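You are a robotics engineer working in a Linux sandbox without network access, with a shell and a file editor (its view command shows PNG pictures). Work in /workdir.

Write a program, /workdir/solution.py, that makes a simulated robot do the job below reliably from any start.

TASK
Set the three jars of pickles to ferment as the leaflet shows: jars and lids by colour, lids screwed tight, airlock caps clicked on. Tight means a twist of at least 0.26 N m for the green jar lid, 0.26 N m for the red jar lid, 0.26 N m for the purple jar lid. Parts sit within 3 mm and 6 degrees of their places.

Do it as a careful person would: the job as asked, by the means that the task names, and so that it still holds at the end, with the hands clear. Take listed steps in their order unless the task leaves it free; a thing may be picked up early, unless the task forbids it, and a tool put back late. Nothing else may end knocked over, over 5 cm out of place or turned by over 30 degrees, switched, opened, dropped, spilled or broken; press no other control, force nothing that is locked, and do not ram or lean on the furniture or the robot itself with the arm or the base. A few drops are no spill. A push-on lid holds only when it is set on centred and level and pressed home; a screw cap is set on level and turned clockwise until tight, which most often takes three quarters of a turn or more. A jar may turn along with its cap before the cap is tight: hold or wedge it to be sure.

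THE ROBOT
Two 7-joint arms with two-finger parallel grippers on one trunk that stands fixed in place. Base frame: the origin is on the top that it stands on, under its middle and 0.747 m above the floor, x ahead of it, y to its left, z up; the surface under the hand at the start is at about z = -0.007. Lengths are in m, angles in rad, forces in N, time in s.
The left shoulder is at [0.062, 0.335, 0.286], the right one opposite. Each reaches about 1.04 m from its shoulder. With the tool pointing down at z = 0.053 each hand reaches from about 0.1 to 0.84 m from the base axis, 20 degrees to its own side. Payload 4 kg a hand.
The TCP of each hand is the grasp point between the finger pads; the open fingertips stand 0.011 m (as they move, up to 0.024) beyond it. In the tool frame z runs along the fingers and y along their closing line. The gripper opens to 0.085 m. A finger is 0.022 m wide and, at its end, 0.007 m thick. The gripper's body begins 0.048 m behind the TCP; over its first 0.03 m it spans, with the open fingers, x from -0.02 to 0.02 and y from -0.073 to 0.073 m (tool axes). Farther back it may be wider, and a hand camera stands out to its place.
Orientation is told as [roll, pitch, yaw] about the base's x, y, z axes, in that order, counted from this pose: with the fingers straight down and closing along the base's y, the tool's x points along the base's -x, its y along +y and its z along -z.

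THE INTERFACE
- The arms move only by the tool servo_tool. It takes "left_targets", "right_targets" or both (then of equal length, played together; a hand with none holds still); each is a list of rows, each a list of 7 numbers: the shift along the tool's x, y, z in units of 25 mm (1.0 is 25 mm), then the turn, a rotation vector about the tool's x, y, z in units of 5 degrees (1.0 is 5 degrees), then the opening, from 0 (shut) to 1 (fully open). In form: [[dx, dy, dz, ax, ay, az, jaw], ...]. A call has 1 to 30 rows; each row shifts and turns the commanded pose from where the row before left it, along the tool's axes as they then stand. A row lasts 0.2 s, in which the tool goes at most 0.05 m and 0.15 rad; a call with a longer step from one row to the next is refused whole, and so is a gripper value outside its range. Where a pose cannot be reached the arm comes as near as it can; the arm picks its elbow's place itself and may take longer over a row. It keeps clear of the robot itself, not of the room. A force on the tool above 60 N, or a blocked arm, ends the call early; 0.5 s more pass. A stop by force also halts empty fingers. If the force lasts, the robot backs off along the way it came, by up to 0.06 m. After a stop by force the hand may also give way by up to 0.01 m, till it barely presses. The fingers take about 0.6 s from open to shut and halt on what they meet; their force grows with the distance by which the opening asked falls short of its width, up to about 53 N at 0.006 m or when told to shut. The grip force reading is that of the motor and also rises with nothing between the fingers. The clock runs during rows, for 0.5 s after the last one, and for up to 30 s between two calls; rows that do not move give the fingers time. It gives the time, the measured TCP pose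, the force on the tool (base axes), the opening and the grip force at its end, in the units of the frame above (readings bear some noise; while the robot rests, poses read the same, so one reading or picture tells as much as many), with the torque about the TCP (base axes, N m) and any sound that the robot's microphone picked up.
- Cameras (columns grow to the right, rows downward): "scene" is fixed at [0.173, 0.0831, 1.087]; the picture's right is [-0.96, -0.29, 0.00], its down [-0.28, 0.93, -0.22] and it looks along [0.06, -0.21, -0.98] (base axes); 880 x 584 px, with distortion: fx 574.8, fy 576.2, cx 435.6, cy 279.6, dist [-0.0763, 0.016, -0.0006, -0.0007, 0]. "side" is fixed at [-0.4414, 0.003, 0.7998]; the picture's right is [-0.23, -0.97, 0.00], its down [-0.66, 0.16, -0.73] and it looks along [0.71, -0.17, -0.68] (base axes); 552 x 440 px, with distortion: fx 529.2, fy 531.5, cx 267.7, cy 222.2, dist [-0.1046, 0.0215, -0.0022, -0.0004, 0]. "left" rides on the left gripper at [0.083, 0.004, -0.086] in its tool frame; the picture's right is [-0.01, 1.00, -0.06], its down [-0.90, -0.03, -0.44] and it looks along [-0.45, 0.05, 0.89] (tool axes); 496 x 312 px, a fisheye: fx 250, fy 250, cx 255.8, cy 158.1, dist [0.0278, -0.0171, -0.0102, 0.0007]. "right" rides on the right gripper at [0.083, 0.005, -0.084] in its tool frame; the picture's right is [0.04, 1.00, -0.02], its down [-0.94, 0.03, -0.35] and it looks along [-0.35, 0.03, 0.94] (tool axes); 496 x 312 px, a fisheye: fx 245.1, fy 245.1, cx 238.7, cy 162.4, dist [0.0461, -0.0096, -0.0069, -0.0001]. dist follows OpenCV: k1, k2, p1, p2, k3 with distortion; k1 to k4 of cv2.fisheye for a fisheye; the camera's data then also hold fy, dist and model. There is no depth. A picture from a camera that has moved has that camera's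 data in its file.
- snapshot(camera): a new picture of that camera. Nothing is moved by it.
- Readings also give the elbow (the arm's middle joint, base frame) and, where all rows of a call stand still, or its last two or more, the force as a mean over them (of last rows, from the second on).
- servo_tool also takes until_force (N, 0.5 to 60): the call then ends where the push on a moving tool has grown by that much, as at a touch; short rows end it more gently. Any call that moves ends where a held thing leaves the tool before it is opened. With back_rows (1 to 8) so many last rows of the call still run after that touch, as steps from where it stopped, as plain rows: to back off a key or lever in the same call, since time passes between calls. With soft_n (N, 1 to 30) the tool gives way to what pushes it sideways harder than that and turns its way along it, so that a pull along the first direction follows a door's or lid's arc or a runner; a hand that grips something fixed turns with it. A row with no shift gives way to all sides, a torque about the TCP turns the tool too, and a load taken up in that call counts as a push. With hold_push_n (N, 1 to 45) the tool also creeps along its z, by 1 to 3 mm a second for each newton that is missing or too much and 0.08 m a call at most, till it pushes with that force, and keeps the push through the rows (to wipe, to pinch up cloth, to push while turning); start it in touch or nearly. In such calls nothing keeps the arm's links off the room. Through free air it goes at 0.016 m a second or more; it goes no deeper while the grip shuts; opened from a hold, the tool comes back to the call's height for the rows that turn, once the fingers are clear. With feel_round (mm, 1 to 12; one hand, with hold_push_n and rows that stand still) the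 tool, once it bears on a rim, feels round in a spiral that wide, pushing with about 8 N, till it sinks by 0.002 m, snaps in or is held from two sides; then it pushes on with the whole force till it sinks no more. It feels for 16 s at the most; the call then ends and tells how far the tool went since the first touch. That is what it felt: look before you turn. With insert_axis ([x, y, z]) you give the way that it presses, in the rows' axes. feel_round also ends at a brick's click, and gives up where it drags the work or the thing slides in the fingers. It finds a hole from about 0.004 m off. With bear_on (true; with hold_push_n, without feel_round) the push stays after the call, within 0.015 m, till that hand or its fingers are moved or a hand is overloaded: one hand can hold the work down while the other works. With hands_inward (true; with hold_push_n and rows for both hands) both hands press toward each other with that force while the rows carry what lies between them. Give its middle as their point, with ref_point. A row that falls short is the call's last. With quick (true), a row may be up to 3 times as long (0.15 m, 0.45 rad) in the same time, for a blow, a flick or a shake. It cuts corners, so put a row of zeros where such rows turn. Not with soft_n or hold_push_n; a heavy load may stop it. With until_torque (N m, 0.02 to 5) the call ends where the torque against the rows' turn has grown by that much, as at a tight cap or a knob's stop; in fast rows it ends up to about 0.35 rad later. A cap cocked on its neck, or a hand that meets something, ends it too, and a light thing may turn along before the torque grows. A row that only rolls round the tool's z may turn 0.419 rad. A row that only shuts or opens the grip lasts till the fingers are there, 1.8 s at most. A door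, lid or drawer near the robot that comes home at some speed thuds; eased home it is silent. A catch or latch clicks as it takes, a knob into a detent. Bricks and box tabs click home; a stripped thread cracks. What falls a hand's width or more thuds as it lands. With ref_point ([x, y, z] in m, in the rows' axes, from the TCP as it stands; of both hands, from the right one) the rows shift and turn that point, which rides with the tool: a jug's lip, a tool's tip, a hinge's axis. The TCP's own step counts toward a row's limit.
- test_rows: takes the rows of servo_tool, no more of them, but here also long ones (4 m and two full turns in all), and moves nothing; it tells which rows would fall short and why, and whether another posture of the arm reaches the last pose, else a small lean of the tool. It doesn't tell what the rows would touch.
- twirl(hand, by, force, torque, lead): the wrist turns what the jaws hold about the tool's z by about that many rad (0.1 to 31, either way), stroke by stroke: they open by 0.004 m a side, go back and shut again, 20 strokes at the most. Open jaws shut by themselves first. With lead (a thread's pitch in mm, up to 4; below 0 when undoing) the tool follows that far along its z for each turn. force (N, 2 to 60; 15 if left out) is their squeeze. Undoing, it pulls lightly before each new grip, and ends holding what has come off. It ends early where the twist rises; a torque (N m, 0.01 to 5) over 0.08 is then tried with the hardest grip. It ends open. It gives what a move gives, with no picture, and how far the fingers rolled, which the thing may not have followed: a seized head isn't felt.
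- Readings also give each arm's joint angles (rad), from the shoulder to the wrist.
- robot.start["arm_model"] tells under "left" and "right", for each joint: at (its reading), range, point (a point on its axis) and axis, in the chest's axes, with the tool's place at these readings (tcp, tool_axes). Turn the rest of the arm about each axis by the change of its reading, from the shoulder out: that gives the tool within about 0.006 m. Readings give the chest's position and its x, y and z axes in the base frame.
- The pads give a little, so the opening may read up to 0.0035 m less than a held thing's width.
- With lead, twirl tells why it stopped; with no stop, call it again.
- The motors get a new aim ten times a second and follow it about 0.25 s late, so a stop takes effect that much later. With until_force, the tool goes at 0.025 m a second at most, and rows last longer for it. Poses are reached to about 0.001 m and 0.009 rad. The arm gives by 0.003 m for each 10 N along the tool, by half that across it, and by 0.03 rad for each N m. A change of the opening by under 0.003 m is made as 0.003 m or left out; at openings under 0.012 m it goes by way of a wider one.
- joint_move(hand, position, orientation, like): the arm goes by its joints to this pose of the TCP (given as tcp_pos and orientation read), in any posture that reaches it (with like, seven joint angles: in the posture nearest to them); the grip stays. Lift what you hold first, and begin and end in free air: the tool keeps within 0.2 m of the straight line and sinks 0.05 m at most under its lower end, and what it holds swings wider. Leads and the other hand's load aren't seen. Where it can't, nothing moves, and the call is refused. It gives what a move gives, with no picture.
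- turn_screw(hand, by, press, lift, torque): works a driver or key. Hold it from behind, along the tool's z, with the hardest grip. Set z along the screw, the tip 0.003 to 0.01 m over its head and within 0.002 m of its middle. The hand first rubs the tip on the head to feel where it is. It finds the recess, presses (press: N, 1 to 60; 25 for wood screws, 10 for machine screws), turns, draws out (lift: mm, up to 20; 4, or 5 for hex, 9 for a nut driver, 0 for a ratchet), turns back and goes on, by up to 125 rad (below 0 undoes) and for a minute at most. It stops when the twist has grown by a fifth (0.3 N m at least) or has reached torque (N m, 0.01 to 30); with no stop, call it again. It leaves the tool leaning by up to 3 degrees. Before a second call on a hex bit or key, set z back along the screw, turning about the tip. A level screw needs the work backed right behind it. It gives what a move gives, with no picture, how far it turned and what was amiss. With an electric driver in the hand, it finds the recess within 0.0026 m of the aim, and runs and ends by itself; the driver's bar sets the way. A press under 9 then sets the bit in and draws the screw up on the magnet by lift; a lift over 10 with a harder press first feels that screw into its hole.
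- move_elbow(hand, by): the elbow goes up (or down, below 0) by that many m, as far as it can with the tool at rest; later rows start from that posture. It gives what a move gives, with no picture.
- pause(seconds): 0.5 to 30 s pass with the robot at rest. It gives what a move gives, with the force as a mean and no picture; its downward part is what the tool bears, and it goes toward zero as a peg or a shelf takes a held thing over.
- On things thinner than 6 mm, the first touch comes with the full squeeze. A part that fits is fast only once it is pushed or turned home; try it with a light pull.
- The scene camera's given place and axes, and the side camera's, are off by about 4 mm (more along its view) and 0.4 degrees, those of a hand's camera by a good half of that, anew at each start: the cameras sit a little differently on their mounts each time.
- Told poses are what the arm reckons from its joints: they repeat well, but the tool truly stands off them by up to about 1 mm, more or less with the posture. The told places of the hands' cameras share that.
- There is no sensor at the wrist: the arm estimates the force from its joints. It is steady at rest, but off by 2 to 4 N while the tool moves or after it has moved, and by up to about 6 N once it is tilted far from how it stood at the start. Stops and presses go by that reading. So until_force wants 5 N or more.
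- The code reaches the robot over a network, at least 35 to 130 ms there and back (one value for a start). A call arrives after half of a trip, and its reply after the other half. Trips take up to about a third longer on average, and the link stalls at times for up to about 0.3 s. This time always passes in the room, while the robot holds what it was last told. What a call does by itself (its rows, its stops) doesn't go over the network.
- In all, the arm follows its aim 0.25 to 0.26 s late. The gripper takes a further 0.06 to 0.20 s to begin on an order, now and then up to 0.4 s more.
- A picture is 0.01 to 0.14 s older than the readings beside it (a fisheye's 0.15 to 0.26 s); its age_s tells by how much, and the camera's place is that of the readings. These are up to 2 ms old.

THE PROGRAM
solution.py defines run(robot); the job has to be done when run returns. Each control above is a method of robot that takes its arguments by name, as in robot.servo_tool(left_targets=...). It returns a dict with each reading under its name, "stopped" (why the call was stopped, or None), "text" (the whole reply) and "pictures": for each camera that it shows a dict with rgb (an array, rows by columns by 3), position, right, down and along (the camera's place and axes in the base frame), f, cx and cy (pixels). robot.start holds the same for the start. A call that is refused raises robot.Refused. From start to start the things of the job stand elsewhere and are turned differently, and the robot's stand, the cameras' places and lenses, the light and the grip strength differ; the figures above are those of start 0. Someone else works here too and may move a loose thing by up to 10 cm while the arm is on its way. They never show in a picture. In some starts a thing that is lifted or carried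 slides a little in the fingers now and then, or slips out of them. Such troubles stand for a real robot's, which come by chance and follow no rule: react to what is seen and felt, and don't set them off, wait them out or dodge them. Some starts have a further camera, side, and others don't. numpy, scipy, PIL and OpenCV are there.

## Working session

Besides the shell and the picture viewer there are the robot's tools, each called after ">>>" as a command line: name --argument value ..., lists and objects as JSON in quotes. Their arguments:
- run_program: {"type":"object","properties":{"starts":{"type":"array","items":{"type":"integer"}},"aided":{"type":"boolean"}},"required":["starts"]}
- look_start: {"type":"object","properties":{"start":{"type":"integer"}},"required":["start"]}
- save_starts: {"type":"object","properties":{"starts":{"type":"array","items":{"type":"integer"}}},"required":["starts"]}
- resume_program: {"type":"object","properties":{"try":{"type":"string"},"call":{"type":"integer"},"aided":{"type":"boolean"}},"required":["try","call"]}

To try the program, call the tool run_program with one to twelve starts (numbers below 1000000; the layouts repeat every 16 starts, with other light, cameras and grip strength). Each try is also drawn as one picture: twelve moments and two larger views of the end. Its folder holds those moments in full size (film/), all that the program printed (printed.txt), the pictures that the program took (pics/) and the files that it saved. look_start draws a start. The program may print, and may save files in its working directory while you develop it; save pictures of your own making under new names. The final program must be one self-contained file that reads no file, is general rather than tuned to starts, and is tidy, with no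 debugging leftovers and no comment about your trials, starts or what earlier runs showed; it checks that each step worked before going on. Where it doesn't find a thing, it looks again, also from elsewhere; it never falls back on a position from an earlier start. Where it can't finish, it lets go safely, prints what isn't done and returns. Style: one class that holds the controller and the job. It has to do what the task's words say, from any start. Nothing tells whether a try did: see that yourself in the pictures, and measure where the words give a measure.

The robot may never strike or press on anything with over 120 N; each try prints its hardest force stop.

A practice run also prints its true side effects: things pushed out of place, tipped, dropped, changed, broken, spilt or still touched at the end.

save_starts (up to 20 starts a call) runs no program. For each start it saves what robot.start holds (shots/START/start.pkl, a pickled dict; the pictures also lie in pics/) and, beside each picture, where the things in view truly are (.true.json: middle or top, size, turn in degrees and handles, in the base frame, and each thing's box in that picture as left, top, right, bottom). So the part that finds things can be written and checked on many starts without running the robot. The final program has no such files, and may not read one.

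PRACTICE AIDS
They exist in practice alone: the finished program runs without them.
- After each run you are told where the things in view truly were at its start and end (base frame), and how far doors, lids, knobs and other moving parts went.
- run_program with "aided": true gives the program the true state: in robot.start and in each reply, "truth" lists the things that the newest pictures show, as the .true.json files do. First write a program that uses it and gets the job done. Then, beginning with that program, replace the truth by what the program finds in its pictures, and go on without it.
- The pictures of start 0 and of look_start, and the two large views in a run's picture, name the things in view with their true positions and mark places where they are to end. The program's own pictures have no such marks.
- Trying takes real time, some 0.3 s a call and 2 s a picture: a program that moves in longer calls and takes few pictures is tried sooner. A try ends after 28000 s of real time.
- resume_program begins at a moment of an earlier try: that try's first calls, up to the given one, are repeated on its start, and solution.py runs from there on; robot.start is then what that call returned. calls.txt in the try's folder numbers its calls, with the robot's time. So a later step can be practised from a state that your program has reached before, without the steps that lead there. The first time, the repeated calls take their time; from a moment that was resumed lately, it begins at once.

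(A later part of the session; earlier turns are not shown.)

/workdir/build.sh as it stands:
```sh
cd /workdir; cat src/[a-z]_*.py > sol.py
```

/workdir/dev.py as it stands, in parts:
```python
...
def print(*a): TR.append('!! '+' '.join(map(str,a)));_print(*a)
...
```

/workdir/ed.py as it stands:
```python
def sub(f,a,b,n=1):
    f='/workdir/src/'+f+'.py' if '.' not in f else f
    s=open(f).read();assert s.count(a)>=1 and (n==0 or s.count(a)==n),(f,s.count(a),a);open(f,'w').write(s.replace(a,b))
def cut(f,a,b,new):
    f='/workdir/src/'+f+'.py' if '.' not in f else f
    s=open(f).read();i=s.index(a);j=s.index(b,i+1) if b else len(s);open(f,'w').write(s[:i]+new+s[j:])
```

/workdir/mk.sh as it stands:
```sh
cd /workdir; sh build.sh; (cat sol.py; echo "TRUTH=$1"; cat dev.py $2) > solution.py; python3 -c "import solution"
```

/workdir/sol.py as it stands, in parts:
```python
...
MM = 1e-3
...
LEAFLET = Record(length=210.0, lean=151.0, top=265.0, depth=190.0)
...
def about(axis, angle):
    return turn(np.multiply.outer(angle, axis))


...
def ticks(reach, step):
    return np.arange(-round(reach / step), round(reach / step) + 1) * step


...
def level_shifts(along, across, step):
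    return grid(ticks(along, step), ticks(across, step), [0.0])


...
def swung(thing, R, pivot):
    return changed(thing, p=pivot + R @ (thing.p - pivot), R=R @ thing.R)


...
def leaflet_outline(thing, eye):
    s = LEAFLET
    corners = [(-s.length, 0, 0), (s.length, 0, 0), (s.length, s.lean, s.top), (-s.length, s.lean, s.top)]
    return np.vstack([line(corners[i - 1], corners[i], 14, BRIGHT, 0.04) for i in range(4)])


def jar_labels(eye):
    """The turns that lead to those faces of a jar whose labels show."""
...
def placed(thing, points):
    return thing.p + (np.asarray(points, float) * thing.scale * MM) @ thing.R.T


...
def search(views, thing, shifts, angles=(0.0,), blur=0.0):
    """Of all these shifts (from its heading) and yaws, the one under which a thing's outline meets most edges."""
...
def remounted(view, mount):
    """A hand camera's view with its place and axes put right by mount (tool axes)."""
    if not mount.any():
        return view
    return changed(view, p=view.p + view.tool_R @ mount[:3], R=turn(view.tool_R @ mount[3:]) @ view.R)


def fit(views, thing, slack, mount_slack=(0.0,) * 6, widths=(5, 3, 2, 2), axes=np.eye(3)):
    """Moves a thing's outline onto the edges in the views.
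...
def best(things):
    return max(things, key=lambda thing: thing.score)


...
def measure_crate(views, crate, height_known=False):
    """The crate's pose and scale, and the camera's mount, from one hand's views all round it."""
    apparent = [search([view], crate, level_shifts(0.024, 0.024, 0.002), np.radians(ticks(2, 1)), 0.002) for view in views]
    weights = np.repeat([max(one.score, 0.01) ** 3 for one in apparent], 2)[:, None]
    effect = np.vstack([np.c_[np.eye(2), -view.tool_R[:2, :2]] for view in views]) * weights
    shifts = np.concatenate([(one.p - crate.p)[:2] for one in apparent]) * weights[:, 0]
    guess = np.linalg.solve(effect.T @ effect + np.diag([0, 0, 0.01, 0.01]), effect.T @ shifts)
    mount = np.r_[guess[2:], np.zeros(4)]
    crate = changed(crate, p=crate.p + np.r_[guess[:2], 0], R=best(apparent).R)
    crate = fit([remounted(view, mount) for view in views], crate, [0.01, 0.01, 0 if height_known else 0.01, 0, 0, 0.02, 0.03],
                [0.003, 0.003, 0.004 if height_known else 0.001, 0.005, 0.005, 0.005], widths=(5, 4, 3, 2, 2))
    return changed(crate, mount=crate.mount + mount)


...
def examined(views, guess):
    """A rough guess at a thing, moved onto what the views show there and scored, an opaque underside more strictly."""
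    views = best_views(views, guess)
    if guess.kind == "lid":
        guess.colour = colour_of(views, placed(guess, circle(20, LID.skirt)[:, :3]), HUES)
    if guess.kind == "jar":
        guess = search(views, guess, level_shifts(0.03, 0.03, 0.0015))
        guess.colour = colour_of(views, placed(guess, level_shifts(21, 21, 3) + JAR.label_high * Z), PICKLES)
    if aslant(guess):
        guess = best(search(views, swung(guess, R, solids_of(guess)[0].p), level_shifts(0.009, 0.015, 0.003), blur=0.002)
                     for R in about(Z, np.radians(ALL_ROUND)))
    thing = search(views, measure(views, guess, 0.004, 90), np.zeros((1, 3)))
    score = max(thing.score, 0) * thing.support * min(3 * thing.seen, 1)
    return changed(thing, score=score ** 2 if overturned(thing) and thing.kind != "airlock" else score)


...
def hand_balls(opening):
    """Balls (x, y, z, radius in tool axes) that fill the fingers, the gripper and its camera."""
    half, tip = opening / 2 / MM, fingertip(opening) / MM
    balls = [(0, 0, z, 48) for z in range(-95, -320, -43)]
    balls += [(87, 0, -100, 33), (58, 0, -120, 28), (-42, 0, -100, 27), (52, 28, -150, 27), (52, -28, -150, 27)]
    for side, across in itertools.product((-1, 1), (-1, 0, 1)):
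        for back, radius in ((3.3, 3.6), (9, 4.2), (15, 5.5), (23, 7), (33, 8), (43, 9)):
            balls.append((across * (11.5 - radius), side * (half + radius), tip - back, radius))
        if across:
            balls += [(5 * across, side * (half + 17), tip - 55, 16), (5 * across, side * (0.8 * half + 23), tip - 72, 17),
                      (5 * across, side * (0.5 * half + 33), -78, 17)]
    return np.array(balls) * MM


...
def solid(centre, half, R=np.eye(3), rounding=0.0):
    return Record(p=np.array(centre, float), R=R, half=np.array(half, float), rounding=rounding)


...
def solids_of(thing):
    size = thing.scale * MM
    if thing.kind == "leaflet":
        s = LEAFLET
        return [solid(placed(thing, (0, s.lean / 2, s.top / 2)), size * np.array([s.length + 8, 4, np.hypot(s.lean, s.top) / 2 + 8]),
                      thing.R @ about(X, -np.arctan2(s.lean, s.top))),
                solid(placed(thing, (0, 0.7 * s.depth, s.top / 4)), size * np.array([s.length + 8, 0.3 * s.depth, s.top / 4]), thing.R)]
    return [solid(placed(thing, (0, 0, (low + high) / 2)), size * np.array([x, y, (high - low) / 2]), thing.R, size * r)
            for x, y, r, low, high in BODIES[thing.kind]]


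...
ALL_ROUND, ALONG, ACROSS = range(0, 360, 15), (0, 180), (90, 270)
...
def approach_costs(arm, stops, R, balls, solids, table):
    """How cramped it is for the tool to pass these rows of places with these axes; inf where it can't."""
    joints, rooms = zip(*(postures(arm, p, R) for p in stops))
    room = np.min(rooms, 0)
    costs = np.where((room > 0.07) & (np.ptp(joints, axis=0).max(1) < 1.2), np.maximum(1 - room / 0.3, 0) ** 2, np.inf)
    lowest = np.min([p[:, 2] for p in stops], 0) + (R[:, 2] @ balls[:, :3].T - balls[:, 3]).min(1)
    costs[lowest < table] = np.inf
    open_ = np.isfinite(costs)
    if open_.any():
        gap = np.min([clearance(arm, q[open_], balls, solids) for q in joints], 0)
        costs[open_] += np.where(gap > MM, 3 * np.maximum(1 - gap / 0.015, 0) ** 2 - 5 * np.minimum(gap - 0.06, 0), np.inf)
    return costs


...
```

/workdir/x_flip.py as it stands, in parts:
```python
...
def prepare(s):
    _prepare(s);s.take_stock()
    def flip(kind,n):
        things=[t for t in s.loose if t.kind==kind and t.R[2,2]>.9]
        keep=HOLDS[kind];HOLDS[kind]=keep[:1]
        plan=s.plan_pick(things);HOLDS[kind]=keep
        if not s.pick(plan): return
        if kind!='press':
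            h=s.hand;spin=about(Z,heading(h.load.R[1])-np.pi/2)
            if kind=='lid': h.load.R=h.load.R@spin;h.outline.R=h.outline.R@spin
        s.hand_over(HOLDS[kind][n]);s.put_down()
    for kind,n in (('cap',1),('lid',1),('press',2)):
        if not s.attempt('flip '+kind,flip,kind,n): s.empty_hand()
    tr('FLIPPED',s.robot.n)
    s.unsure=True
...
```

```bash
cd /workdir && cat > e5.py <<'EOF'
from ed import *
sub('d_find','''    apparent = [search([view], crate, level_shifts(0.024, 0.024, 0.002), np.radians(ticks(2, 1)), 0.002) for view in views]
''','''    apparent = [search([view], crate, level_shifts(0.024, 0.024, 0.002), np.radians(ticks(2, 1)), 0.002)
                for view in views]
''')
sub('d_find','''    crate = fit([remounted(view, mount) for view in views], crate, [0.01, 0.01, 0 if height_known else 0.01, 0, 0, 0.02, 0.03],
                [0.003, 0.003, 0.004 if height_known else 0.001, 0.005, 0.005, 0.005], widths=(5, 4, 3, 2, 2))
''','''    height, reach = (0.0, 0.004) if height_known else (0.01, 0.001)
    crate = fit([remounted(view, mount) for view in views], crate, [0.01, 0.01, height, 0, 0, 0.02, 0.03],
                [0.003, 0.003, reach, 0.005, 0.005, 0.005], widths=(5, 4, 3, 2, 2))
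''')
sub('d_find','''        guess = best(search(views, swung(guess, R, solids_of(guess)[0].p), level_shifts(0.009, 0.015, 0.003), blur=0.002)
                     for R in about(Z, np.radians(ALL_ROUND)))
''','''        headings = [swung(guess, R, solids_of(guess)[0].p) for R in about(Z, np.radians(ALL_ROUND))]
        guess = best(search(views, one, level_shifts(0.009, 0.015, 0.003), blur=0.002) for one in headings)
''')
sub('e_arm','''            balls += [(5 * across, side * (half + 17), tip - 55, 16), (5 * across, side * (0.8 * half + 23), tip - 72, 17),
''','''            balls += [(5 * across, side * (half + 17), tip - 55, 16),
                      (5 * across, side * (0.8 * half + 23), tip - 72, 17),
''')
cut('e_arm','''        s = LEAFLET
        return [solid''','''    return [solid(placed(thing, (0, 0, (low''','''        s = LEAFLET
        board = size * np.array([s.length + 8, 4, np.hypot(s.lean, s.top) / 2 + 8])
        prop = size * np.array([s.length + 8, 0.3 * s.depth, s.top / 4])
        return [solid(placed(thing, (0, s.lean / 2, s.top / 2)), board, thing.R @ about(X, -np.arctan2(s.lean, s.top))),
                solid(placed(thing, (0, 0.7 * s.depth, s.top / 4)), prop, thing.R)]
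''')
sub('f_plan','''        costs[open_] += np.where(gap > MM, 3 * np.maximum(1 - gap / 0.015, 0) ** 2 - 5 * np.minimum(gap - 0.06, 0), np.inf)
''','''        cramp = 3 * np.maximum(1 - gap / 0.015, 0) ** 2 + 5 * np.maximum(0.06 - gap, 0)
        costs[reached] += np.where(gap > MM, cramp, np.inf)
''')
sub('f_plan','open_','reached',0)
EOF
python3 e5.py; sh build.sh; awk 'length>120{print FILENAME": "FNR": "length}' sol.py; grep -n -B3 -A2 "^# ------" sol.py | cat -A | cut -c1-90 | head -70; grep -n "reached" sol.py
cat > lint.py <<'EOF'
import ast,re,collections
s=open('sol.py').read();t=ast.parse(s)
w=collections.Counter(re.findall(r'[A-Za-z_]\w*',s))
for n in ast.walk(t):
    if isinstance(n,ast.FunctionDef):
        if w[n.name]<2: print('unused def',n.name)
        st={x.id for x in ast.walk(n) if isinstance(x,ast.Name) and isinstance(x.ctx,ast.Store)}|{a.arg for a in n.args.args}
        ld={x.id for x in ast.walk(n) if isinstance(x,ast.Name) and isinstance(x.ctx,ast.Load)}
        if st-ld-{'_','self'}: print(n.name,'unused',st-ld-{'_','self'})
for n in t.body:
    if isinstance(n,ast.Assign):
        for x in ast.walk(n):
            if isinstance(x,ast.Name) and isinstance(x.ctx,ast.Store) and w[x.id]<2: print('unused',x.id)
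at={x.attr for x in ast.walk(t) if isinstance(x,ast.Attribute) and isinstance(x.ctx,ast.Load)}
for n in ast.walk(t):
    if isinstance(n,ast.Call) and getattr(n.func,'id','') in('Record','changed'):
        for k in n.keywords:
            if k.arg and k.arg not in at: print('unused field',k.arg,n.lineno)
EOF
python3 lint.py
```

```text
29-SYMMETRY = {"jar": 90, "press": 180, "cap": 60}  # degrees after which a part looks the
30-$
31-$
32:# ---------------------------------------------------------------- geometry$
33-$
34-def turn(vector):$
--$
89-    return any(thing is other for other in things)$
90-$
91-$
92:# ---------------------------------------------------------------- pictures$
93-$
94-TO_TONE = np.array([[0.33, 0.707, 0.408], [0.34, -0.707, 0.408], [0.33, 0.0, -0.816]], 
--$
190-    return ((weights * cues).sum(0) / np.where(weights.sum(0) > 0.01, weights.sum(0), 
191-$
192-$
193:# ---------------------------------------------------------------- outlines$
194-# An outline has one row for each point: its place (mm), the edge's direction, and how
195-# to rise from the edge's right to its left as seen (zeros where any change will do).$
--$
422-    return changed(moved(state), mount=state[7:], support=met.sum() / max(seen.sum(), 
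423-$
424-$
425:# ---------------------------------------------------------------- finding things$
426-$
427-# How a part that rests with some tilt shows from above: its edge's radius and height 
--$
637-    return known[1 + len(fixed):]$
638-$
639-$
640:# ---------------------------------------------------------------- arms$
641-$
642-def arm_model(start, hand):$
--$
712-    return np.concatenate(centres, 1), np.r_[tool_balls[:, 3], np.full(9, 0.06)]$
713-$
714-$
715:# ---------------------------------------------------------------- solids$
716-# A solid is a box with rounded upright edges: half length, half width, rounding, foot
717-$
--$
799-    return (distance(centres, solids) - radii).min(-1)$
800-$
801-$
802:# ---------------------------------------------------------------- planning$
803-$
804-def way_to_hold(tilt, width, middle, depth, yaws, lean=-1, roll=0):$
--$
957-    return []$
958-$
959-$
960:# ---------------------------------------------------------------- the job$
961-$
962-def require(condition, trouble):$
914:    reached = np.isfinite(costs)
915:    if reached.any():
916:        gap = np.min([clearance(arm, q[reached], balls, solids) for q in joints], 0)
918:        costs[reached] += np.where(gap > MM, cramp, np.inf)
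crate_outline unused {'thing'}
stand_outline unused {'thing'}
leaflet_outline unused {'eye', 'thing'}
press_outline unused {'thing'}
airlock_outline unused {'thing'}
cap_outline unused {'thing'}
unused def run
unused def __init__
```

```bash
cd /workdir && export OMP_NUM_THREADS=1; (timeout 560 python3 fake.py 0 2 3 4 5 6 7 > f1.txt 2>&1 &  timeout 560 python3 fake.py 9 10 11 12 13 14 15 8 > f2.txt 2>&1; wait); cat f1.txt f2.txt
```

```text
0 16 12s 237 112 sv15 jL0:0.4 jR0:0.4 jR0:0.1 pL0:0.5 pL5:1.7 pR0:3.0 lL5:0.8 lL10:0.7 lR0:0.4 aR0:0.1 aR0:0.2 aR0:0.3 cR0:0.1 cR0:0.2 cR10:0.7
2 16 10s 237 104 sv15 jR0:0.1 jR0:0.2 jR0:0.1 pR0:0.1 pL0:0.5 pL0:0.4 lL0:0.1 lR0:0.4 lR0:0.3 aR0:0.1 aR0:0.3 aR0:0.3 cR0:0.1 cR0:0.1 cR0:1.1
3 16 12s 237 108 sv15 jR0:0.1 jR0:0.1 jR0:0.1 pR0:0.1 pL0:0.4 pL5:1.4 lL0:0.2 lR0:0.7 lR0:0.1 aR0:0.3 aR0:0.3 aR10:0.6 cR0:0.1 cR0:0.2 cR0:0.6
4 16 11s 248 119 sv15 jR0:0.1 jR0:0.1 jR0:0.1 pL0:0.6 pR5:1.4 pL35*:9.0 pL5:0.8 lR0:0.4 lR0:0.3 lR0:0.1 aR0:0.1 aR0:0.2 aR10:0.7 cR0:0.2 cR0:0.2 cR10:0.6
5 15 10s 237 117 sv15 jR0:0.2 jR0:0.2 jL0:0.5 pL0:0.2 pL0:0.2 pL0:0.4 lL0:0.1 lL0:0.1 lR10:1.3 aR0:0.2 aR25:1.9 aR25:1.9 cL0:0.4 cL10:0.6 cL15:1.1
   !! room [-0.016] [[0.072 0.025 0.    1.618 0.    1.498 3.07 ]]
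6 15 10s 259 123 sv15 jR0:0.2 jR15:1.3 jR0:0.4 pR0:0.1 pL0:0.4 pL5*:9.3 pL0:0.1 lL0:0.1 lL0:0.3 lR0:0.4 aR0:0.2 aR0:0.3 aR15:1.2 cR0:0.3 cL0:0.5 cR45*:10.4 cR0:0.1
7 16 9s 237 105 sv15 jR0:0.1 jR10:1.0 jR0:0.1 pR0:0.2 pR0:0.3 pR5:2.3 lR0:0.2 lL0:0.4 lR0:0.4 aR0:0.1 aR0:0.1 aR0:0.2 cR0:0.1 cR0:0.2 cR0:0.2
9 15 11s 237 115 sv15 jR0:0.3 jR10:0.6 jR0:0.1 pR0:0.2 pL0:0.4 pL0:0.2 lL0:0.1 lR0:0.4 lR0:0.2 aR10:0.7 aL10:0.9 aL15:1.3 cL10:0.6 cL15:1.1 cL15:2.7
10 16 12s 248 129 sv15 jR0:0.2 jR0:0.1 jL0:0.7 pL0:0.2 pR5:1.5 pL15*:9.8 pL0:0.3 lR0:0.4 lL0:0.6 lR0:0.4 aR0:0.2 aR0:0.3 aR0:0.3 cR0:0.1 cR0:0.1 cR0:0.2
   !! room [-0.03] [[ 0.057 -0.032  0.     1.645 -0.     1.529  3.084]]
11 16 10s 237 113 sv15 jR0:0.2 jR0:0.1 jR0:0.1 pR0:0.1 pL0:0.5 pL5:0.6 lR0:0.5 lL10:1.1 lL0:0.2 aL0:0.5 aR0:0.5 aR0:0.3 cR0:0.1 cR0:0.1 cR0:0.3
12 16 10s 248 117 sv15 jR0:0.2 jR0:0.2 jR0:0.2 pR0:0.1 pR0:0.2 pL15*:8.1 pL0:0.2 lL0:0.2 lL0:0.3 lL10:0.6 aR0:0.4 aR0:0.3 aR0:0.3 cR0:0.1 cR0:0.1 cR0:0.4
13 15 14s 248 111 sv15 jR15:1.0 jR0:0.1 jR0:0.1 pR0:0.2 pL0:0.5 pL20*:7.9 pL0:0.1 lL5:0.6 lL0:0.3 lL0:0.2 aR0:0.4 aR0:0.1 aR0:0.2 cR0:0.1 cR0:0.1 cR10:0.7
   !! room [-0.043] [[0.045 0.13  0.    1.631 0.    1.38  3.097]]
14 15 10s 237 110 sv15 jR0:0.3 jR0:0.1 jR0:0.2 pR0:0.2 pR0:0.5 pL0:0.5 lL0:0.1 lR0:0.4 lR0:0.2 aR0:0.2 aL0:0.5 aL15:1.0 cL0:0.2 cL0:0.3 cL10:0.6
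   !! room [-0.055] [[ 0.03   0.218  0.     1.609 -0.004  1.314  3.11 ]]
15 15 10s 237 116 sv15 jR0:0.1 jR0:0.1 jR0:0.6 pR0:0.1 pR0:0.2 pL0:0.5 lR0:0.4 lR5:0.6 lL0:0.6 aL0:0.3 aL10:0.7 aL20:1.4 cL0:0.2 cL0:0.2 cL15:1.1
   purple jar, airlock: no hand can take it
8 17 32s 239 145 sv15 jR0:0.1 jR0:0.4 jR0:0.3 pR0:0.1 pR0:0.3 pR5:0.7 lR0:0.2 lR0:0.3 lL5:0.9 aR35:5.4 aR0*:7.3 aR50:4.5 sv15 cR0:0.4 cR0:0.1 cR0:0.3
```

```bash
cd /workdir && sed -i "s/(('cap',1),('lid',1),('press',2))/(('airlock',4),('cap',1),('lid',1),('press',2))/; s/if kind=='lid': h.load.R/if kind in('lid','airlock'): h.load.R/" x_flip.py && sh mk.sh 0 x_flip.py && tail -20 solution.py
```

```text
    if not r: tr('!! no route',a[-2:])
    return r

_prepare=PickleBatch.prepare
def prepare(s):
    _prepare(s);s.take_stock()
    def flip(kind,n):
        things=[t for t in s.loose if t.kind==kind and t.R[2,2]>.9]
        keep=HOLDS[kind];HOLDS[kind]=keep[:1]
        plan=s.plan_pick(things);HOLDS[kind]=keep
        if not s.pick(plan): return
        if kind!='press':
            h=s.hand;spin=about(Z,heading(h.load.R[1])-np.pi/2)
            if kind in('lid','airlock'): h.load.R=h.load.R@spin;h.outline.R=h.outline.R@spin
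        s.hand_over(HOLDS[kind][n]);s.put_down()
    for kind,n in (('airlock',4),('cap',1),('lid',1),('press',2)):
        if not s.attempt('flip '+kind,flip,kind,n): s.empty_hand()
    tr('FLIPPED',s.robot.n)
    s.unsure=True
Dev.prepare=prepare
```

>>> run_program --starts '[51,53,59,72]' --aided true

```text
start 51: the program ran to its end; ended at 3355 s after 1893 calls; force stops 0; side effects: none; picture: runs/015_start51/film.png
truly, at the start (base frame, m): cucumber pickle jar middle [0.253, 0.221, 0.046], turned -8.0 degrees; pickle press middle [0.512, -0.434, 0.007], turned -177.0 degrees; airlock middle [0.527, -0.286, 0.026], turned 85.0 degrees; pepper pickle jar middle [0.13, 0.118, 0.046], turned 139.0 degrees; pickle press middle [0.178, -0.151, 0.007], turned 57.0 degrees; airlock middle [0.56, -0.336, 0.026], turned 82.0 degrees; cabbage pickle jar middle [0.235, -0.1, 0.046], turned -91.0 degrees; pickle press middle [0.314, 0.02, 0.007], turned -4.0 degrees; airlock middle [0.779, -0.306, 0.02], turned 30.0 degrees; green jar lid middle [0.326, -0.197, 0.007], turned 56.0 degrees; airlock cap middle [0.602, -0.162, -0.001], turned -17.0 degrees; red jar lid middle [0.334, -0.382, 0.007], turned -32.0 degrees; airlock cap middle [0.635, -0.27, -0.001], turned -22.0 degrees; purple jar lid middle [0.391, -0.435, 0.007], turned 84.0 degrees; airlock cap middle [0.744, -0.22, -0.001], turned -120.0 degrees; airlock stand middle [0.56, -0.336, 0.003], turned -56.0 degrees
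truly, at the end (base frame, m): cucumber pickle jar middle [0.344, -0.054, 0.053], turned 46.0 degrees; pickle press middle [0.171, -0.116, 0.004], turned 120.0 degrees; airlock middle [0.415, -0.117, 0.132], turned 165.0 degrees; pepper pickle jar middle [0.415, -0.117, 0.053], turned 46.0 degrees; pickle press middle [0.344, -0.055, 0.089], turned -44.0 degrees; airlock middle [0.344, -0.054, 0.132], turned 166.0 degrees; cabbage pickle jar middle [0.486, -0.181, 0.053], turned -131.0 degrees; pickle press middle [0.415, -0.118, 0.089], turned -44.0 degrees; airlock middle [0.779, -0.306, 0.02], turned 30.0 degrees; green jar lid middle [0.344, -0.054, 0.105], turned -97.0 degrees; airlock cap middle [0.344, -0.054, 0.157], turned 32.0 degrees; red jar lid middle [0.415, -0.117, 0.105], turned -118.0 degrees; airlock cap middle [0.056, -0.161, -0.001], turned -61.0 degrees; purple jar lid middle [0.391, -0.435, 0.007], turned 84.0 degrees; airlock cap middle [0.415, -0.117, 0.157], turned -86.0 degrees
flip airlock: it found no way there; nothing moved
red jar, jar: stopped in row 2 (right hand): the held thing left the tool; the commanded pose is now the measured one
purple jar, press: it was not found
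purple jar, press: it found no way there; nothing moved
purple jar, press: it was not found
purple jar, press: it was not found
purple jar, press: it was not found
purple jar, press: it was not found
purple jar, press: it was not found
purple jar, press: it was not found
purple jar, press: it was not found
purple jar, press: it was not found
green jar: done
red jar: done
purple jar: not done: press, lid, airlock, cap
parts [5, 5, 1] calls 1891 pics 473 cpu 759

start 53: the program ran to its end; ended at 1905 s after 1076 calls; force stops 0; side effects: none; picture: runs/015_start53/film.png
truly, at the start (base frame, m): cucumber pickle jar middle [0.142, 0.028, 0.044], turned 5.0 degrees; pickle press middle [0.604, -0.081, 0.004], turned 70.0 degrees; airlock middle [0.671, -0.006, 0.018], turned -172.0 degrees; pepper pickle jar middle [0.255, 0.113, 0.044], turned 25.0 degrees; pickle press middle [0.607, 0.009, 0.004], turned -89.0 degrees; airlock middle [0.829, 0.006, 0.018], turned -166.0 degrees; cabbage pickle jar middle [0.109, -0.081, 0.044], turned 119.0 degrees; pickle press middle [0.432, -0.067, 0.004], turned -20.0 degrees; airlock middle [0.867, -0.068, 0.018], turned 115.0 degrees; green jar lid middle [0.47, -0.142, 0.005], turned -3.0 degrees; airlock cap middle [0.691, 0.179, -0.004], turned -57.0 degrees; red jar lid middle [0.373, -0.19, 0.005], turned 10.0 degrees; airlock cap middle [0.759, 0.186, -0.004], turned 20.0 degrees; purple jar lid middle [0.78, -0.055, 0.005], turned -78.0 degrees; airlock cap middle [0.832, 0.157, -0.004], turned -166.0 degrees; pickle batch leaflet middle [0.584, 0.338, 0.131], turned 11.0 degrees
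truly, at the end (base frame, m): cucumber pickle jar middle [0.355, 0.074, 0.052], turned 4.0 degrees; pickle press middle [0.55, 0.094, 0.089], turned 5.0 degrees; airlock middle [0.551, 0.095, 0.134], turned 103.0 degrees; pepper pickle jar middle [0.453, 0.084, 0.052], turned 4.0 degrees; pickle press middle [0.453, 0.084, 0.089], turned -177.0 degrees; airlock middle [0.355, 0.074, 0.134], turned -151.0 degrees; cabbage pickle jar middle [0.551, 0.095, 0.052], turned -174.0 degrees; pickle press middle [0.355, 0.074, 0.089], turned 4.0 degrees; airlock middle [0.453, 0.084, 0.134], turned -154.0 degrees; green jar lid middle [0.355, 0.074, 0.105], turned 130.0 degrees; airlock cap middle [0.551, 0.095, 0.158], turned -130.0 degrees; red jar lid middle [0.453, 0.084, 0.105], turned -165.0 degrees; airlock cap middle [0.355, 0.074, 0.158], turned -54.0 degrees; purple jar lid middle [0.551, 0.095, 0.105], turned 101.0 degrees; airlock cap middle [0.453, 0.084, 0.158], turned -144.0 degrees
green jar: done
red jar: done
purple jar: done
parts [5, 5, 5] calls 1076 pics 207 cpu 112

start 59: the program ran to its end; ended at 3347 s after 1846 calls; force stops 0; side effects: pk jar0 was dropped, not set down; picture: runs/015_start59/film.png
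truly, at the start (base frame, m): cucumber pickle jar middle [0.073, 0.174, 0.048], turned -28.0 degrees; pickle press middle [0.202, -0.121, 0.009], turned 70.0 degrees; airlock middle [0.469, -0.241, 0.023], turned -158.0 degrees; pepper pickle jar middle [0.378, 0.056, 0.048], turned -65.0 degrees; pickle press middle [0.455, -0.008, 0.009], turned -156.0 degrees; airlock middle [0.597, -0.332, 0.029], turned 99.0 degrees; cabbage pickle jar middle [0.32, 0.199, 0.048], turned 31.0 degrees; pickle press middle [0.43, -0.414, 0.009], turned 55.0 degrees; airlock middle [0.647, -0.316, 0.023], turned 111.0 degrees; green jar lid middle [0.418, -0.281, 0.01], turned -47.0 degrees; airlock cap middle [0.479, -0.342, 0.002], turned -37.0 degrees; red jar lid middle [0.261, -0.353, 0.01], turned -24.0 degrees; airlock cap middle [0.601, -0.209, 0.002], turned -70.0 degrees; purple jar lid middle [0.281, -0.157, 0.01], turned -50.0 degrees; airlock cap middle [0.761, -0.358, 0.002], turned -123.0 degrees; airlock stand middle [0.597, -0.332, 0.006], turned -63.0 degrees
truly, at the end (base frame, m): 
green jar, jar: stopped (right hand): the held thing left the tool; the commanded pose is now the measured one
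green jar, jar: it was not found
green jar, jar: it was not found
green jar, jar: it was not found
green jar, jar: it was not found
red jar, jar: it is not where it was
green jar, jar: it was not found
green jar, jar: it was not found
green jar, jar: it was not found
green jar, jar: it was not found
green jar, jar: it was not found
green jar: not done: jar, press, lid, airlock, cap
red jar: done
purple jar: done
parts [0, 5, 5] calls 1846 pics 464 cpu 864

start 72: the program ran to its end; ended at 1994 s after 1115 calls; force stops 0; side effects: none; picture: runs/015_start72/film.png
truly, at the start (base frame, m): cucumber pickle jar middle [0.47, 0.118, 0.043], turned -30.0 degrees; pickle press middle [0.559, -0.465, 0.005], turned -137.0 degrees; airlock middle [0.601, -0.275, 0.005], turned -47.0 degrees; pepper pickle jar middle [0.268, -0.188, 0.043], turned 31.0 degrees; pickle press middle [0.142, -0.056, 0.005], turned -134.0 degrees; airlock middle [0.562, -0.406, 0.005], turned -54.0 degrees; cabbage pickle jar middle [0.078, 0.07, 0.043], turned 59.0 degrees; pickle press middle [0.397, -0.437, 0.005], turned -166.0 degrees; airlock middle [0.701, -0.459, 0.005], turned -127.0 degrees; green jar lid middle [0.402, -0.277, 0.005], turned -20.0 degrees; airlock cap middle [0.636, -0.234, -0.003], turned 157.0 degrees; red jar lid middle [0.493, -0.374, 0.005], turned -14.0 degrees; airlock cap middle [0.721, -0.353, -0.003], turned -10.0 degrees; purple jar lid middle [0.275, -0.301, 0.005], turned -146.0 degrees; airlock cap middle [0.743, -0.501, -0.003], turned 133.0 degrees; airlock stand middle [0.611, -0.365, 0.001], turned -40.0 degrees
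truly, at the end (base frame, m): cucumber pickle jar middle [0.35, -0.089, 0.051], turned -42.0 degrees; pickle press middle [0.35, -0.09, 0.086], turned -41.0 degrees; airlock middle [0.492, -0.216, 0.129], turned -55.0 degrees; pepper pickle jar middle [0.42, -0.153, 0.051], turned 48.0 degrees; pickle press middle [0.42, -0.153, 0.086], turned 139.0 degrees; airlock middle [0.351, -0.089, 0.129], turned 26.0 degrees; cabbage pickle jar middle [0.492, -0.216, 0.051], turned -42.0 degrees; pickle press middle [0.492, -0.217, 0.086], turned -42.0 degrees; airlock middle [0.42, -0.153, 0.129], turned -55.0 degrees; green jar lid middle [0.35, -0.089, 0.102], turned -63.0 degrees; airlock cap middle [0.351, -0.089, 0.153], turned -147.0 degrees; red jar lid middle [0.42, -0.153, 0.102], turned 122.0 degrees; airlock cap middle [0.492, -0.216, 0.153], turned 123.0 degrees; purple jar lid middle [0.492, -0.216, 0.102], turned 108.0 degrees; airlock cap middle [0.42, -0.153, 0.153], turned -130.0 degrees
flip airlock: no hand can take it
flip press: the spot is not free
setting the press down: the spot is not free
setting the press down: the spot is not free
setting the press down: the spot is not free
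red jar, jar: it is not where it was
green jar: done
red jar: done
purple jar: done
parts [5, 5, 5] calls 1115 pics 224 cpu 173
```

```bash
cd /workdir && cat tf.sh; grep -n -m1 -B32 -A14 "held thing left" runs/015_start59/trace.txt | cut -c1-230
```

```text
sed -e 's/stopped in row \([0-9]*\) ([a-z]* hand): the force on the tool changed by as much as was asked/STOP/' -e 's/until_force/uf/' -e 's/  */ /g' -e 's/\[ /[/g' | cut -c1-${1:-200}
285-    found green lid [ 417.5 -282.    10.3] tilt[0. 0.] yaw-44.0 sc0.931 su0.74 se1.00 score0.66
286-    found red lid [ 261.  -354.1   10.4] tilt[0. 0.] yaw-44.0 sc0.931 su0.65 se1.00 score0.64
287-    found purple lid [188.6 105.4   9.2] tilt[-0. -0.] yaw-44.0 sc0.931 su0.81 se0.82 score0.41
288-    found None cap [ 478.5 -343.     1.8] tilt[0. 0.] yaw-74.0 sc0.931 su0.92 se0.90 score0.84
289-    found None cap [ 196.9 -236.2    1.6] tilt[0. 0.] yaw-20.0 sc0.931 su0.86 se1.00 score0.84
290-    found None cap [ 760.5 -358.3    1.5] tilt[0. 0.] yaw-53.0 sc0.931 su0.87 se0.94 score0.83
291-    found None press [ 201.8 -121.9    9. ] tilt[0. 0.] yaw-109.6 sc0.931 su0.92 se1.00 score0.70
292-    found None press [454.3  -9.3   8.8] tilt[0. 0.] yaw24.2 sc0.931 su0.89 se0.97 score0.68
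293-    found None press [ 311.4 -212.3    7. ] tilt[45.1 -0.5] yaw89.4 sc0.931 su0.92 se0.90 score0.59
294-    found None stand [ 596.7 -333.2    5.6] tilt[0. 0.] yaw117.3 sc0.931 su0.77 se0.91 score0.65
295-    found None airlock [ 595.9 -333.    27.9] tilt[0. 0.] yaw-44.0 sc0.931 su0.91 se1.00 score0.75
296-    found None airlock [ 468.4 -241.7   22.4] tilt[0. 0.] yaw-44.0 sc0.931 su0.90 se0.90 score0.64
297-    found None airlock [ 596.7 -332.1   22.6] tilt[-0. -0.] yaw-44.0 sc0.931 su0.47 se1.00 score0.23
298-PICK jar green [ 72.5 174.2  -4. ] right lean0/0 cost0.2 direct
299-  342 t671.4 servo r [ 749.  -254.6  242.5] F [-0.5  0.9 -1. ] w67.2
300-  343 t673.5 joint r [538.1  36.4 231.4] F [-0.4  0.3 -0.4] w67.2 dq0.03
301-  344 t675.8 joint r [239.4 135.9 220.3] F [ 0.4  1.7 -0.1] w67.2 dq0.02
302-  345 t678.7 joint r [106.4 155.2 139. ] F [0.3 1.3 0.9] w67.2 dq0.02
303-  348 t680.8 servo r [ 72.6 174.2 138.6] F [ 0.1  1.3 -0.7] w67.2
304-    measure 39 [72, 73] jar [ 72.9 173.8  47.5] tilt[0. 0.] yaw-27.7 sc0.931 su0.80 se1.00 moved [ 0.4 -0.5  0.1]
305-    measure 40 [72, 73] jar [ 72.9 173.8  47.5] tilt[0. 0.] yaw-27.7 sc0.931 su0.80 se1.00 moved [ 0.4 -0.5  0.1]
306-    measure 41 [72, 73] jar [ 72.9 173.8  47.5] tilt[0. 0.] yaw-27.7 sc0.931 su0.80 se1.00 moved [ 0.4 -0.5  0.1]
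307-  351 t682.9 servo r [ 72.7 173.6 128.5] F [-0.9  2.1 -0.4] w67.2
308-  352 t684.5 servo r [ 72.7 173.7 102.6] F [-0.1  1.7  0.5] w67.2 until_force=7
309-  353 t685.9 servo r [ 72.7 174.  102.7] F [0.8 1.9 0.4] w48.3
310-    measure_held 42 [74] jar [ 72.9 174.   47.6] tilt[-0.2 -0. ] yaw-27.8 sc0.932 su0.69 se0.81 moved [-0.3 -0.   0. ]
311-    LOAD jar [ 73.2 174.   47.5] tilt[-0.2 -0. ] yaw-27.7 sc0.931 su0.80 se1.00
312-  356 t687.7 servo r [ 72.8 173.  106.7] F [ 0.3  2.  -7.7] w48.3
313-  357 t688.7 servo r [ 72.9 173.8 144.6] F [-0.4  1.  -7. ] w48.3
314-    measure_held 43 [75] jar [ 73.  174.   88.9] tilt[-0.2 -0. ] yaw-27.8 sc0.934 su0.69 se0.81 moved [ 0.1  0.2 -0.4]
315-    LOAD jar [ 73.2 173.8  89.1] tilt[-0.2 -0. ] yaw-27.7 sc0.931 su0.80 se1.00
316-  360 t691.0 joint r [ 91.9 175.1 187.4] F [-0.3  1.3 -0.3] w39.6 dq0.02
317:  361 t691.5 joint r [ 91.7 174.2 185.5] F [ 0.4  2.3 -1. ] w0.0 dq1.88 stopped (right hand): the held thing left the tool
318-!! green jar, jar: stopped (right hand): the held thing left the tool; the commanded pose is now the measured one
319-  362 t693.1 servo r [ 91.7 174.2 185.5] F [ 0.3  2.2 -0.9] w62.8
320-  363 t694.2 servo r [ 92.  174.2 222.2] F [-0.9  1.5 -1.2] w63.3
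321-  364 t695.0 servo r [ 91.9 173.8 232.7] F [ 0.3  1.3 -1.2] w63.3
322-  365 t697.1 joint r [289.2  26.9 161.3] F [-0.7  1.4  0.1] w62.8 dq0.01
323-    measure 44 [76] jar [311.6 -20.2  55.5] tilt[0. 0.] yaw-50.0 sc0.931 su0.27 se1.00 moved [-3.5 -3.7 -0. ]
324-  368 t699.2 servo r [315.3 -16.7 161.3] F [-0.4  1.6 -1.8] w63.3
325-    INSPECT jar None
326-  369 t700.6 servo r [315.4 -16.4 161.2] F [-0.3  1.6 -1.4] w84.9
327-  370 t702.5 joint r [160.1 -67.4 251.6] F [-0.6  1.3  0.6] w84.9 dq0.13
328-  373 t706.1 joint r [ 297.1 -198.9  250.4] F [-0.3  3.2 -0.1] w84.9 dq0.20
329-  376 t709.3 joint r [422.2 -69.5 250.2] F [-0.9  1.8 -0.7] w84.9 dq0.03
330-  379 t713.3 joint r [546.   60.2 250.3] F [0.7 1.  0.2] w84.9 dq0.04
331-  382 t716.6 joint r [ 635.7 -118.   241.7] F [-1.5  1.4 -1.2] w84.9 dq0.06
```

View /workdir/runs/015_start59/film.png

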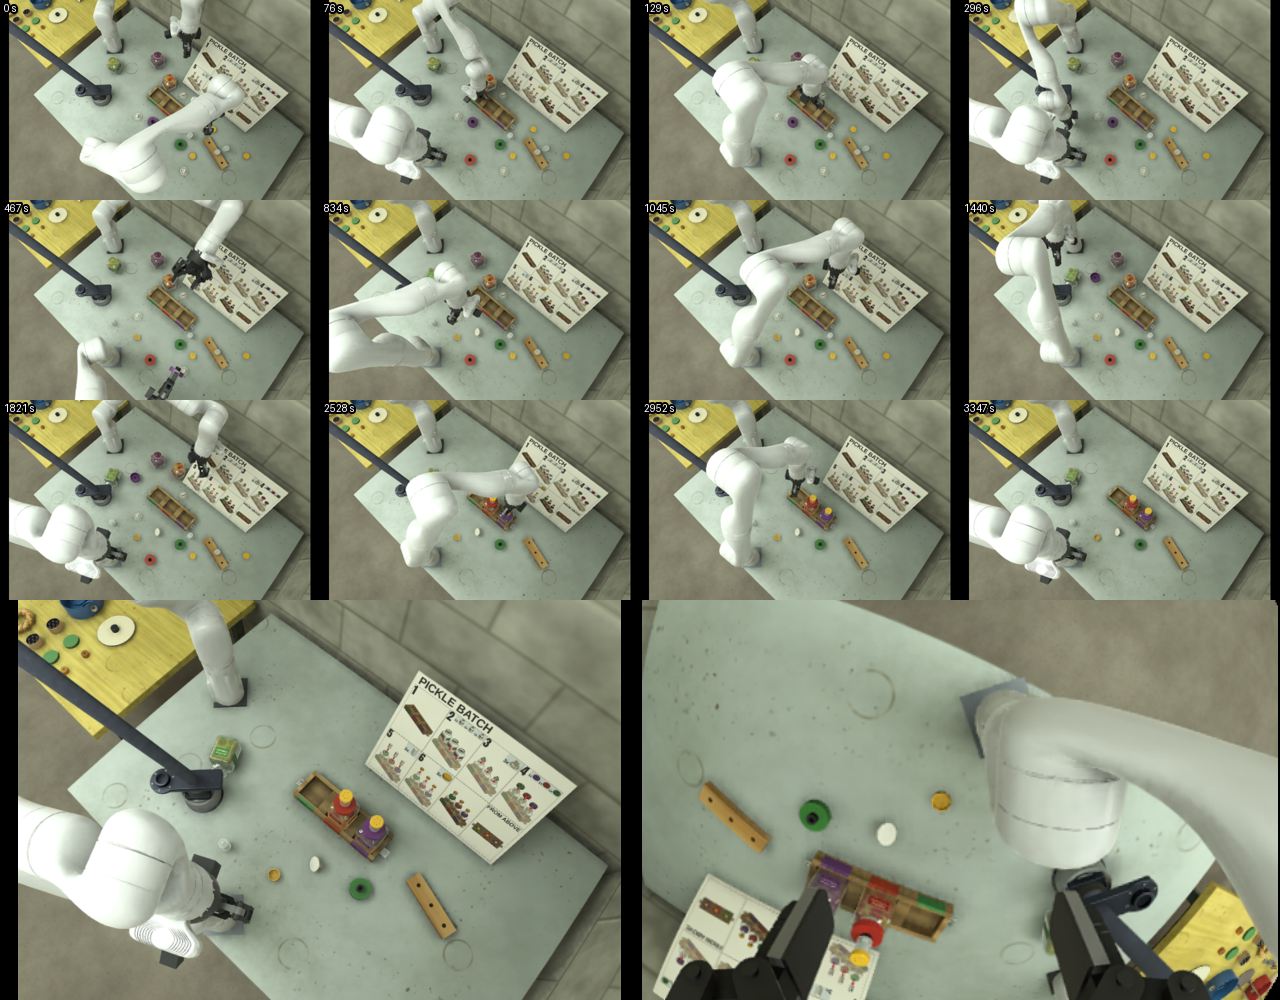

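```bash
cd /workdir && for f in runs/0{0[5-9],1[0-5]}*/trace.txt; do grep -h -B2 -E "^!!.*(left the tool|no longer in|did not get there)" $f | sh tf.sh 130 | sed "s|^|$(echo $f | cut -c6-17) |"; done 2>/dev/null | grep -v "measure_held\|--$"; ls runs | wc -l
```

```text
015_start51/  418 t775.8 servo r [130. 116.8 104.1] F [-0.6 -0.5 -9.1] w48.8
015_start51/  419 t776.9 servo r [129.7 117.6 143. ] F [-0.7 1.1 -0.3] w28.8 stopped in row 2 (right hand): the held thing left the tool
015_start51/ !! red jar, jar: stopped in row 2 (right hand): the held thing left the tool; the commanded pose is now the measured one
015_start59/  360 t691.0 joint r [91.9 175.1 187.4] F [-0.3 1.3 -0.3] w39.6 dq0.02
015_start59/  361 t691.5 joint r [91.7 174.2 185.5] F [0.4 2.3 -1. ] w0.0 dq1.88 stopped (right hand): the held thing left the tool
015_start59/ !! green jar, jar: stopped (right hand): the held thing left the tool; the commanded pose is now the measured one
52
```

```bash
cd /workdir && grep -n "^!!\|REFUSED\|FLIPPED\|PICK" runs/015_start51/trace.txt | sh tf.sh 260 | head -50; grep -n "found None press" runs/015_start51/trace.txt | sh tf.sh 200 | head -20
```

```text
76:PICK airlock None [559.9 -335.5 -0.6] right lean0/0 cost7.3 DETOUR
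94:REFUSED joint_move it found no way there; nothing moved {'position': [0.35, -0.299, 0.3], 'like': [-0.846, 0.664, -0.0, 2.126, -0.882, 1.725, -2.412]}
95:!! flip airlock: it found no way there; nothing moved
106:PICK cap None [634.9 -269.7 -6.1] right lean0/0 cost7.5 DETOUR
154:PICK lid green [325.9 -197.2 -5.9] left lean0/0 cost7.3 DETOUR
198:PICK press None [511.8 -433.9 -6. ] right lean0/0 cost7.6 DETOUR
240:FLIPPED 268
314:PICK jar green [252.7 221.3 -5.6] right lean0/0 cost0.4 direct
350:PICK jar red [130.3 117.9 -6. ] right lean0/0 cost0.1 direct
365:!! red jar, jar: stopped in row 2 (right hand): the held thing left the tool; the commanded pose is now the measured one
443:PICK jar red [128.8 131.6 -6. ] right lean0/0 cost0.1 direct
478:PICK jar purple [235. -100.3 -6.3] right lean0/0 cost0.1 direct
513:PICK press None [177.5 -151.2 -6.2] left lean0/0 cost0.4 direct
549:PICK press None [314.3 20.7 -6.5] right lean5/5 cost2.5 direct
586:!! purple jar, press: it was not found
624:PICK press None [271.3 -232.1 12.8] left lean0/128 cost8.1 DETOUR
642:REFUSED joint_move it found no way there; nothing moved {'position': [0.45, -0.001, 0.401], 'like': [0.385, -0.005, -0.0, 2.242, 1.2, -0.584, 0.099]}
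643:!! purple jar, press: it found no way there; nothing moved
720:!! purple jar, press: it was not found
790:!! purple jar, press: it was not found
857:!! purple jar, press: it was not found
920:PICK lid green [659.6 -294.1 20.2] right lean0/180 cost8.4 DETOUR
969:PICK lid green [292.6 -210. -6.4] left lean0/0 cost0.1 direct
1008:PICK lid red [333.6 -381.8 -6. ] right lean0/0 cost0.7 direct
1049:PICK airlock None [505.6 -558. -6.3] right lean0/0 cost0.1 direct
1089:PICK airlock None [527.1 -286.2 -0.8] right lean0/0 cost0.3 direct
1128:PICK cap None [601.8 -161.5 -6.1] right lean0/0 cost0.2 direct
1169:PICK cap None [55.4 -160.5 -6.4] left lean0/0 cost0.5 direct
1180:PICK cap None [743.7 -219.1 -6.3] right lean5/5 cost1.1 direct
1224:!! purple jar, press: it was not found
1282:!! purple jar, press: it was not found
1339:!! purple jar, press: it was not found
1396:!! purple jar, press: it was not found
1454:!! purple jar, press: it was not found
1458:!! green jar: done
1459:!! red jar: done
1460:!! purple jar: not done: press, lid, airlock, cap
69: found None press [314.3 20.8 6.3] tilt[0. 0.] yaw-4.2 sc0.935 su0.91 se1.00 | err[0.3 0.8 -0.7] tilt0 yaw-4.0 score0.82
70: found None press [177.7 -151. 7.1] tilt[0. 0.] yaw-123.1 sc0.935 su0.93 se0.98 | err[-0.3 0. 0.1] tilt0 yaw57.0 score0.76
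71: found None press [511.8 -433.9 7. ] tilt[0. 0.] yaw3.1 sc0.935 su0.94 se0.82 | err[-0.2 0.1 -0. ] tilt0 yaw-177.0 score0.71
270: found None press [314.7 20.5 6.7] tilt[0. 0.] yaw-4.3 sc0.935 su0.93 se1.00 | err[0.7 0.5 -0.3] tilt0 yaw-4.0 score0.85
271: found None press [177.7 -151.1 7.2] tilt[0. 0.] yaw-122.8 sc0.935 su0.88 se0.84 | err[-0.3 -0.1 0.2] tilt0 yaw57.0 score0.60
272: found None press [262.3 -226.9 4.3] tilt[-38.7 23.2] yaw-120.9 sc0.935 su0.77 se1.00 | err[-0.7 0.1 0.3] tilt128 yaw62.0 score0.22
307: found None press [314.6 20.7 6.9] tilt[0. 0.] yaw-4.2 sc0.935 su0.94 se1.00 | err[0.6 0.7 -0.1] tilt0 yaw-4.0 score0.86
308: found None press [177.7 -151.2 7.1] tilt[0. 0.] yaw-122.9 sc0.935 su0.95 se0.79 | err[-0.3 -0.2 0.1] tilt0 yaw57.0 score0.70
309: found None press [262.5 -227.1 4.5] tilt[-38.9 22.9] yaw-120.5 sc0.935 su0.85 se1.00 | err[-0.5 -0.1 0.5] tilt128 yaw62.0 score0.34
402: found None press [314.4 20.8 7. ] tilt[0. 0.] yaw-3.8 sc0.935 su0.93 se0.98 | err[0.4 0.8 0. ] tilt0 yaw-4.0 score0.83
403: found None press [177.8 -151. 7. ] tilt[0. 0.] yaw-123.1 sc0.935 su0.87 se1.00 | err[-0.2 0. 0. ] tilt0 yaw57.0 score0.66
437: found None press [314.3 20.7 6.5] tilt[0. 0.] yaw-3.9 sc0.935 su0.93 se0.98 | err[0.3 0.7 -0.5] tilt0 yaw-4.0 score0.86
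438: found None press [177.5 -151.2 6.8] tilt[0. 0.] yaw-122.6 sc0.935 su0.89 se0.91 | err[-0.5 -0.2 -0.2] tilt0 yaw57.0 score0.70
619: found None press [262.3 -227.2 4.8] tilt[-39.5 21.8] yaw-118.9 sc0.935 su0.83 se1.00 | err[-0.7 -0.2 0.8] tilt128 yaw62.0 score0.25
```

```bash
cd /workdir; ls runs | tr '\n' ' '; for f in runs/*/trace.txt; do awk -v f=$(echo $f | cut -c6-17) '/^PICK/{p=$2" "$3; n++} /left the tool/&&!/^!!/{print f, "pick#"n, p, "|", prev, "|", $0} /^  [0-9]/{prev=$0}' $f | sh tf.sh 220; done
```

```text
002_start8 004_start11 005_start11 006_start0 007_start0 008_start0 008_start8 009_start16 009_start17 009_start18 009_start19 009_start20 009_start21 009_start22 009_start23 009_start24 009_start25 009_start26 009_start27 010_start0 011_start28 011_start29 011_start30 011_start31 011_start33 011_start36 011_start37 011_start38 011_start40 011_start42 012_start29 012_start32 012_start33 012_start34 012_start35 012_start39 012_start41 012_start43 012_start44 012_start45 012_start46 012_start47 013_start48 013_start50 014_start54 014_start56 014_start57 014_start58 015_start51 015_start53 015_start59 015_start72 011_start33/ pick#7 press None | 603 t971.8 joint r [451.2 -207.2 170.8] F [-1.2 -0.5 1.4] w5.7 dq0.04 | 604 t978.0 joint r [436.4 -464.8 116.1] F [-1.8 -0.1 1.6] w0.0 dq0.23 heard: thud stopped (right hand): the held th
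011_start37/ pick#5 press None | 262 t406.8 servo l [432.1 -66.3 31.1] F [0.9 -0.4 0.6] w6.0 | 263 t408.1 servo l [432. -66.7 91.2] F [0.8 -0.3 -0.7] w0.0 stopped in row 4 (left hand): the held thing left the tool
012_start43/ pick#10 airlock None | 450 t766.0 servo l [468.9 -240.5 109.9] F [0.1 0.5 -1.3] w26.4 | 453 t770.2 joint l [253.1 -150.1 216.4] F [0. 1.6 -1. ] w0.0 dq0.06 heard: thud stopped (left hand): the held thing lef
012_start43/ pick#17 cap None | 726 t1190.2 servo r [760.9 -358. 96.4] F [-1.6 -0.4 -1.9] w33.6 | 729 t1193.4 joint r [678.6 -261.8 178.2] F [-1. -0.7 0.7] w0.0 dq0.06 heard: thud stopped (right hand): the held thing lef
013_start50/ pick#2 lid red | 150 t291.0 servo r [368.1 -392.2 23.9] F [0.4 -0.9 -1. ] w59.6 | 151 t292.6 servo r [367.9 -392.3 97.1] F [0.1 -0.9 0. ] w0.0 stopped in row 4 (right hand): the held thing left the tool
014_start56/ pick#8 press None | 445 t765.6 servo r [558.6 -465.1 37. ] F [-3. 1. -0.2] w5.6 | 446 t766.9 servo r [558.4 -465. 92.9] F [-2.8 0.7 0.6] w0.0 stopped in row 3 (right hand): the held thing left the tool
014_start56/ pick#18 airlock None | 856 t1557.4 servo r [476.9 -491. 37.5] F [-1.8 1.9 -0.9] w26.1 | 857 t1559.4 servo r [476.2 -573.5 106.4] F [-1.7 2.5 0.1] w0.0 stopped in row 6 (right hand): the held thing left the t
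014_start58/ pick#12 lid green | 595 t1006.7 servo r [379.8 -395.8 23.6] F [-2.3 -1.6 0.5] w55.3 | 596 t1008.3 servo r [379.2 -396. 94.8] F [-1.5 -0.6 -0.9] w36.4 stopped in row 4 (right hand): the held thing left the to
015_start51/ pick#6 jar red | 418 t775.8 servo r [130. 116.8 104.1] F [-0.6 -0.5 -9.1] w48.8 | 419 t776.9 servo r [129.7 117.6 143. ] F [-0.7 1.1 -0.3] w28.8 stopped in row 2 (right hand): the held thing left the tool
015_start59/ pick#5 jar green | 360 t691.0 joint r [91.9 175.1 187.4] F [-0.3 1.3 -0.3] w39.6 dq0.02 | 361 t691.5 joint r [91.7 174.2 185.5] F [0.4 2.3 -1. ] w0.0 dq1.88 stopped (right hand): the held thing left the tool
```

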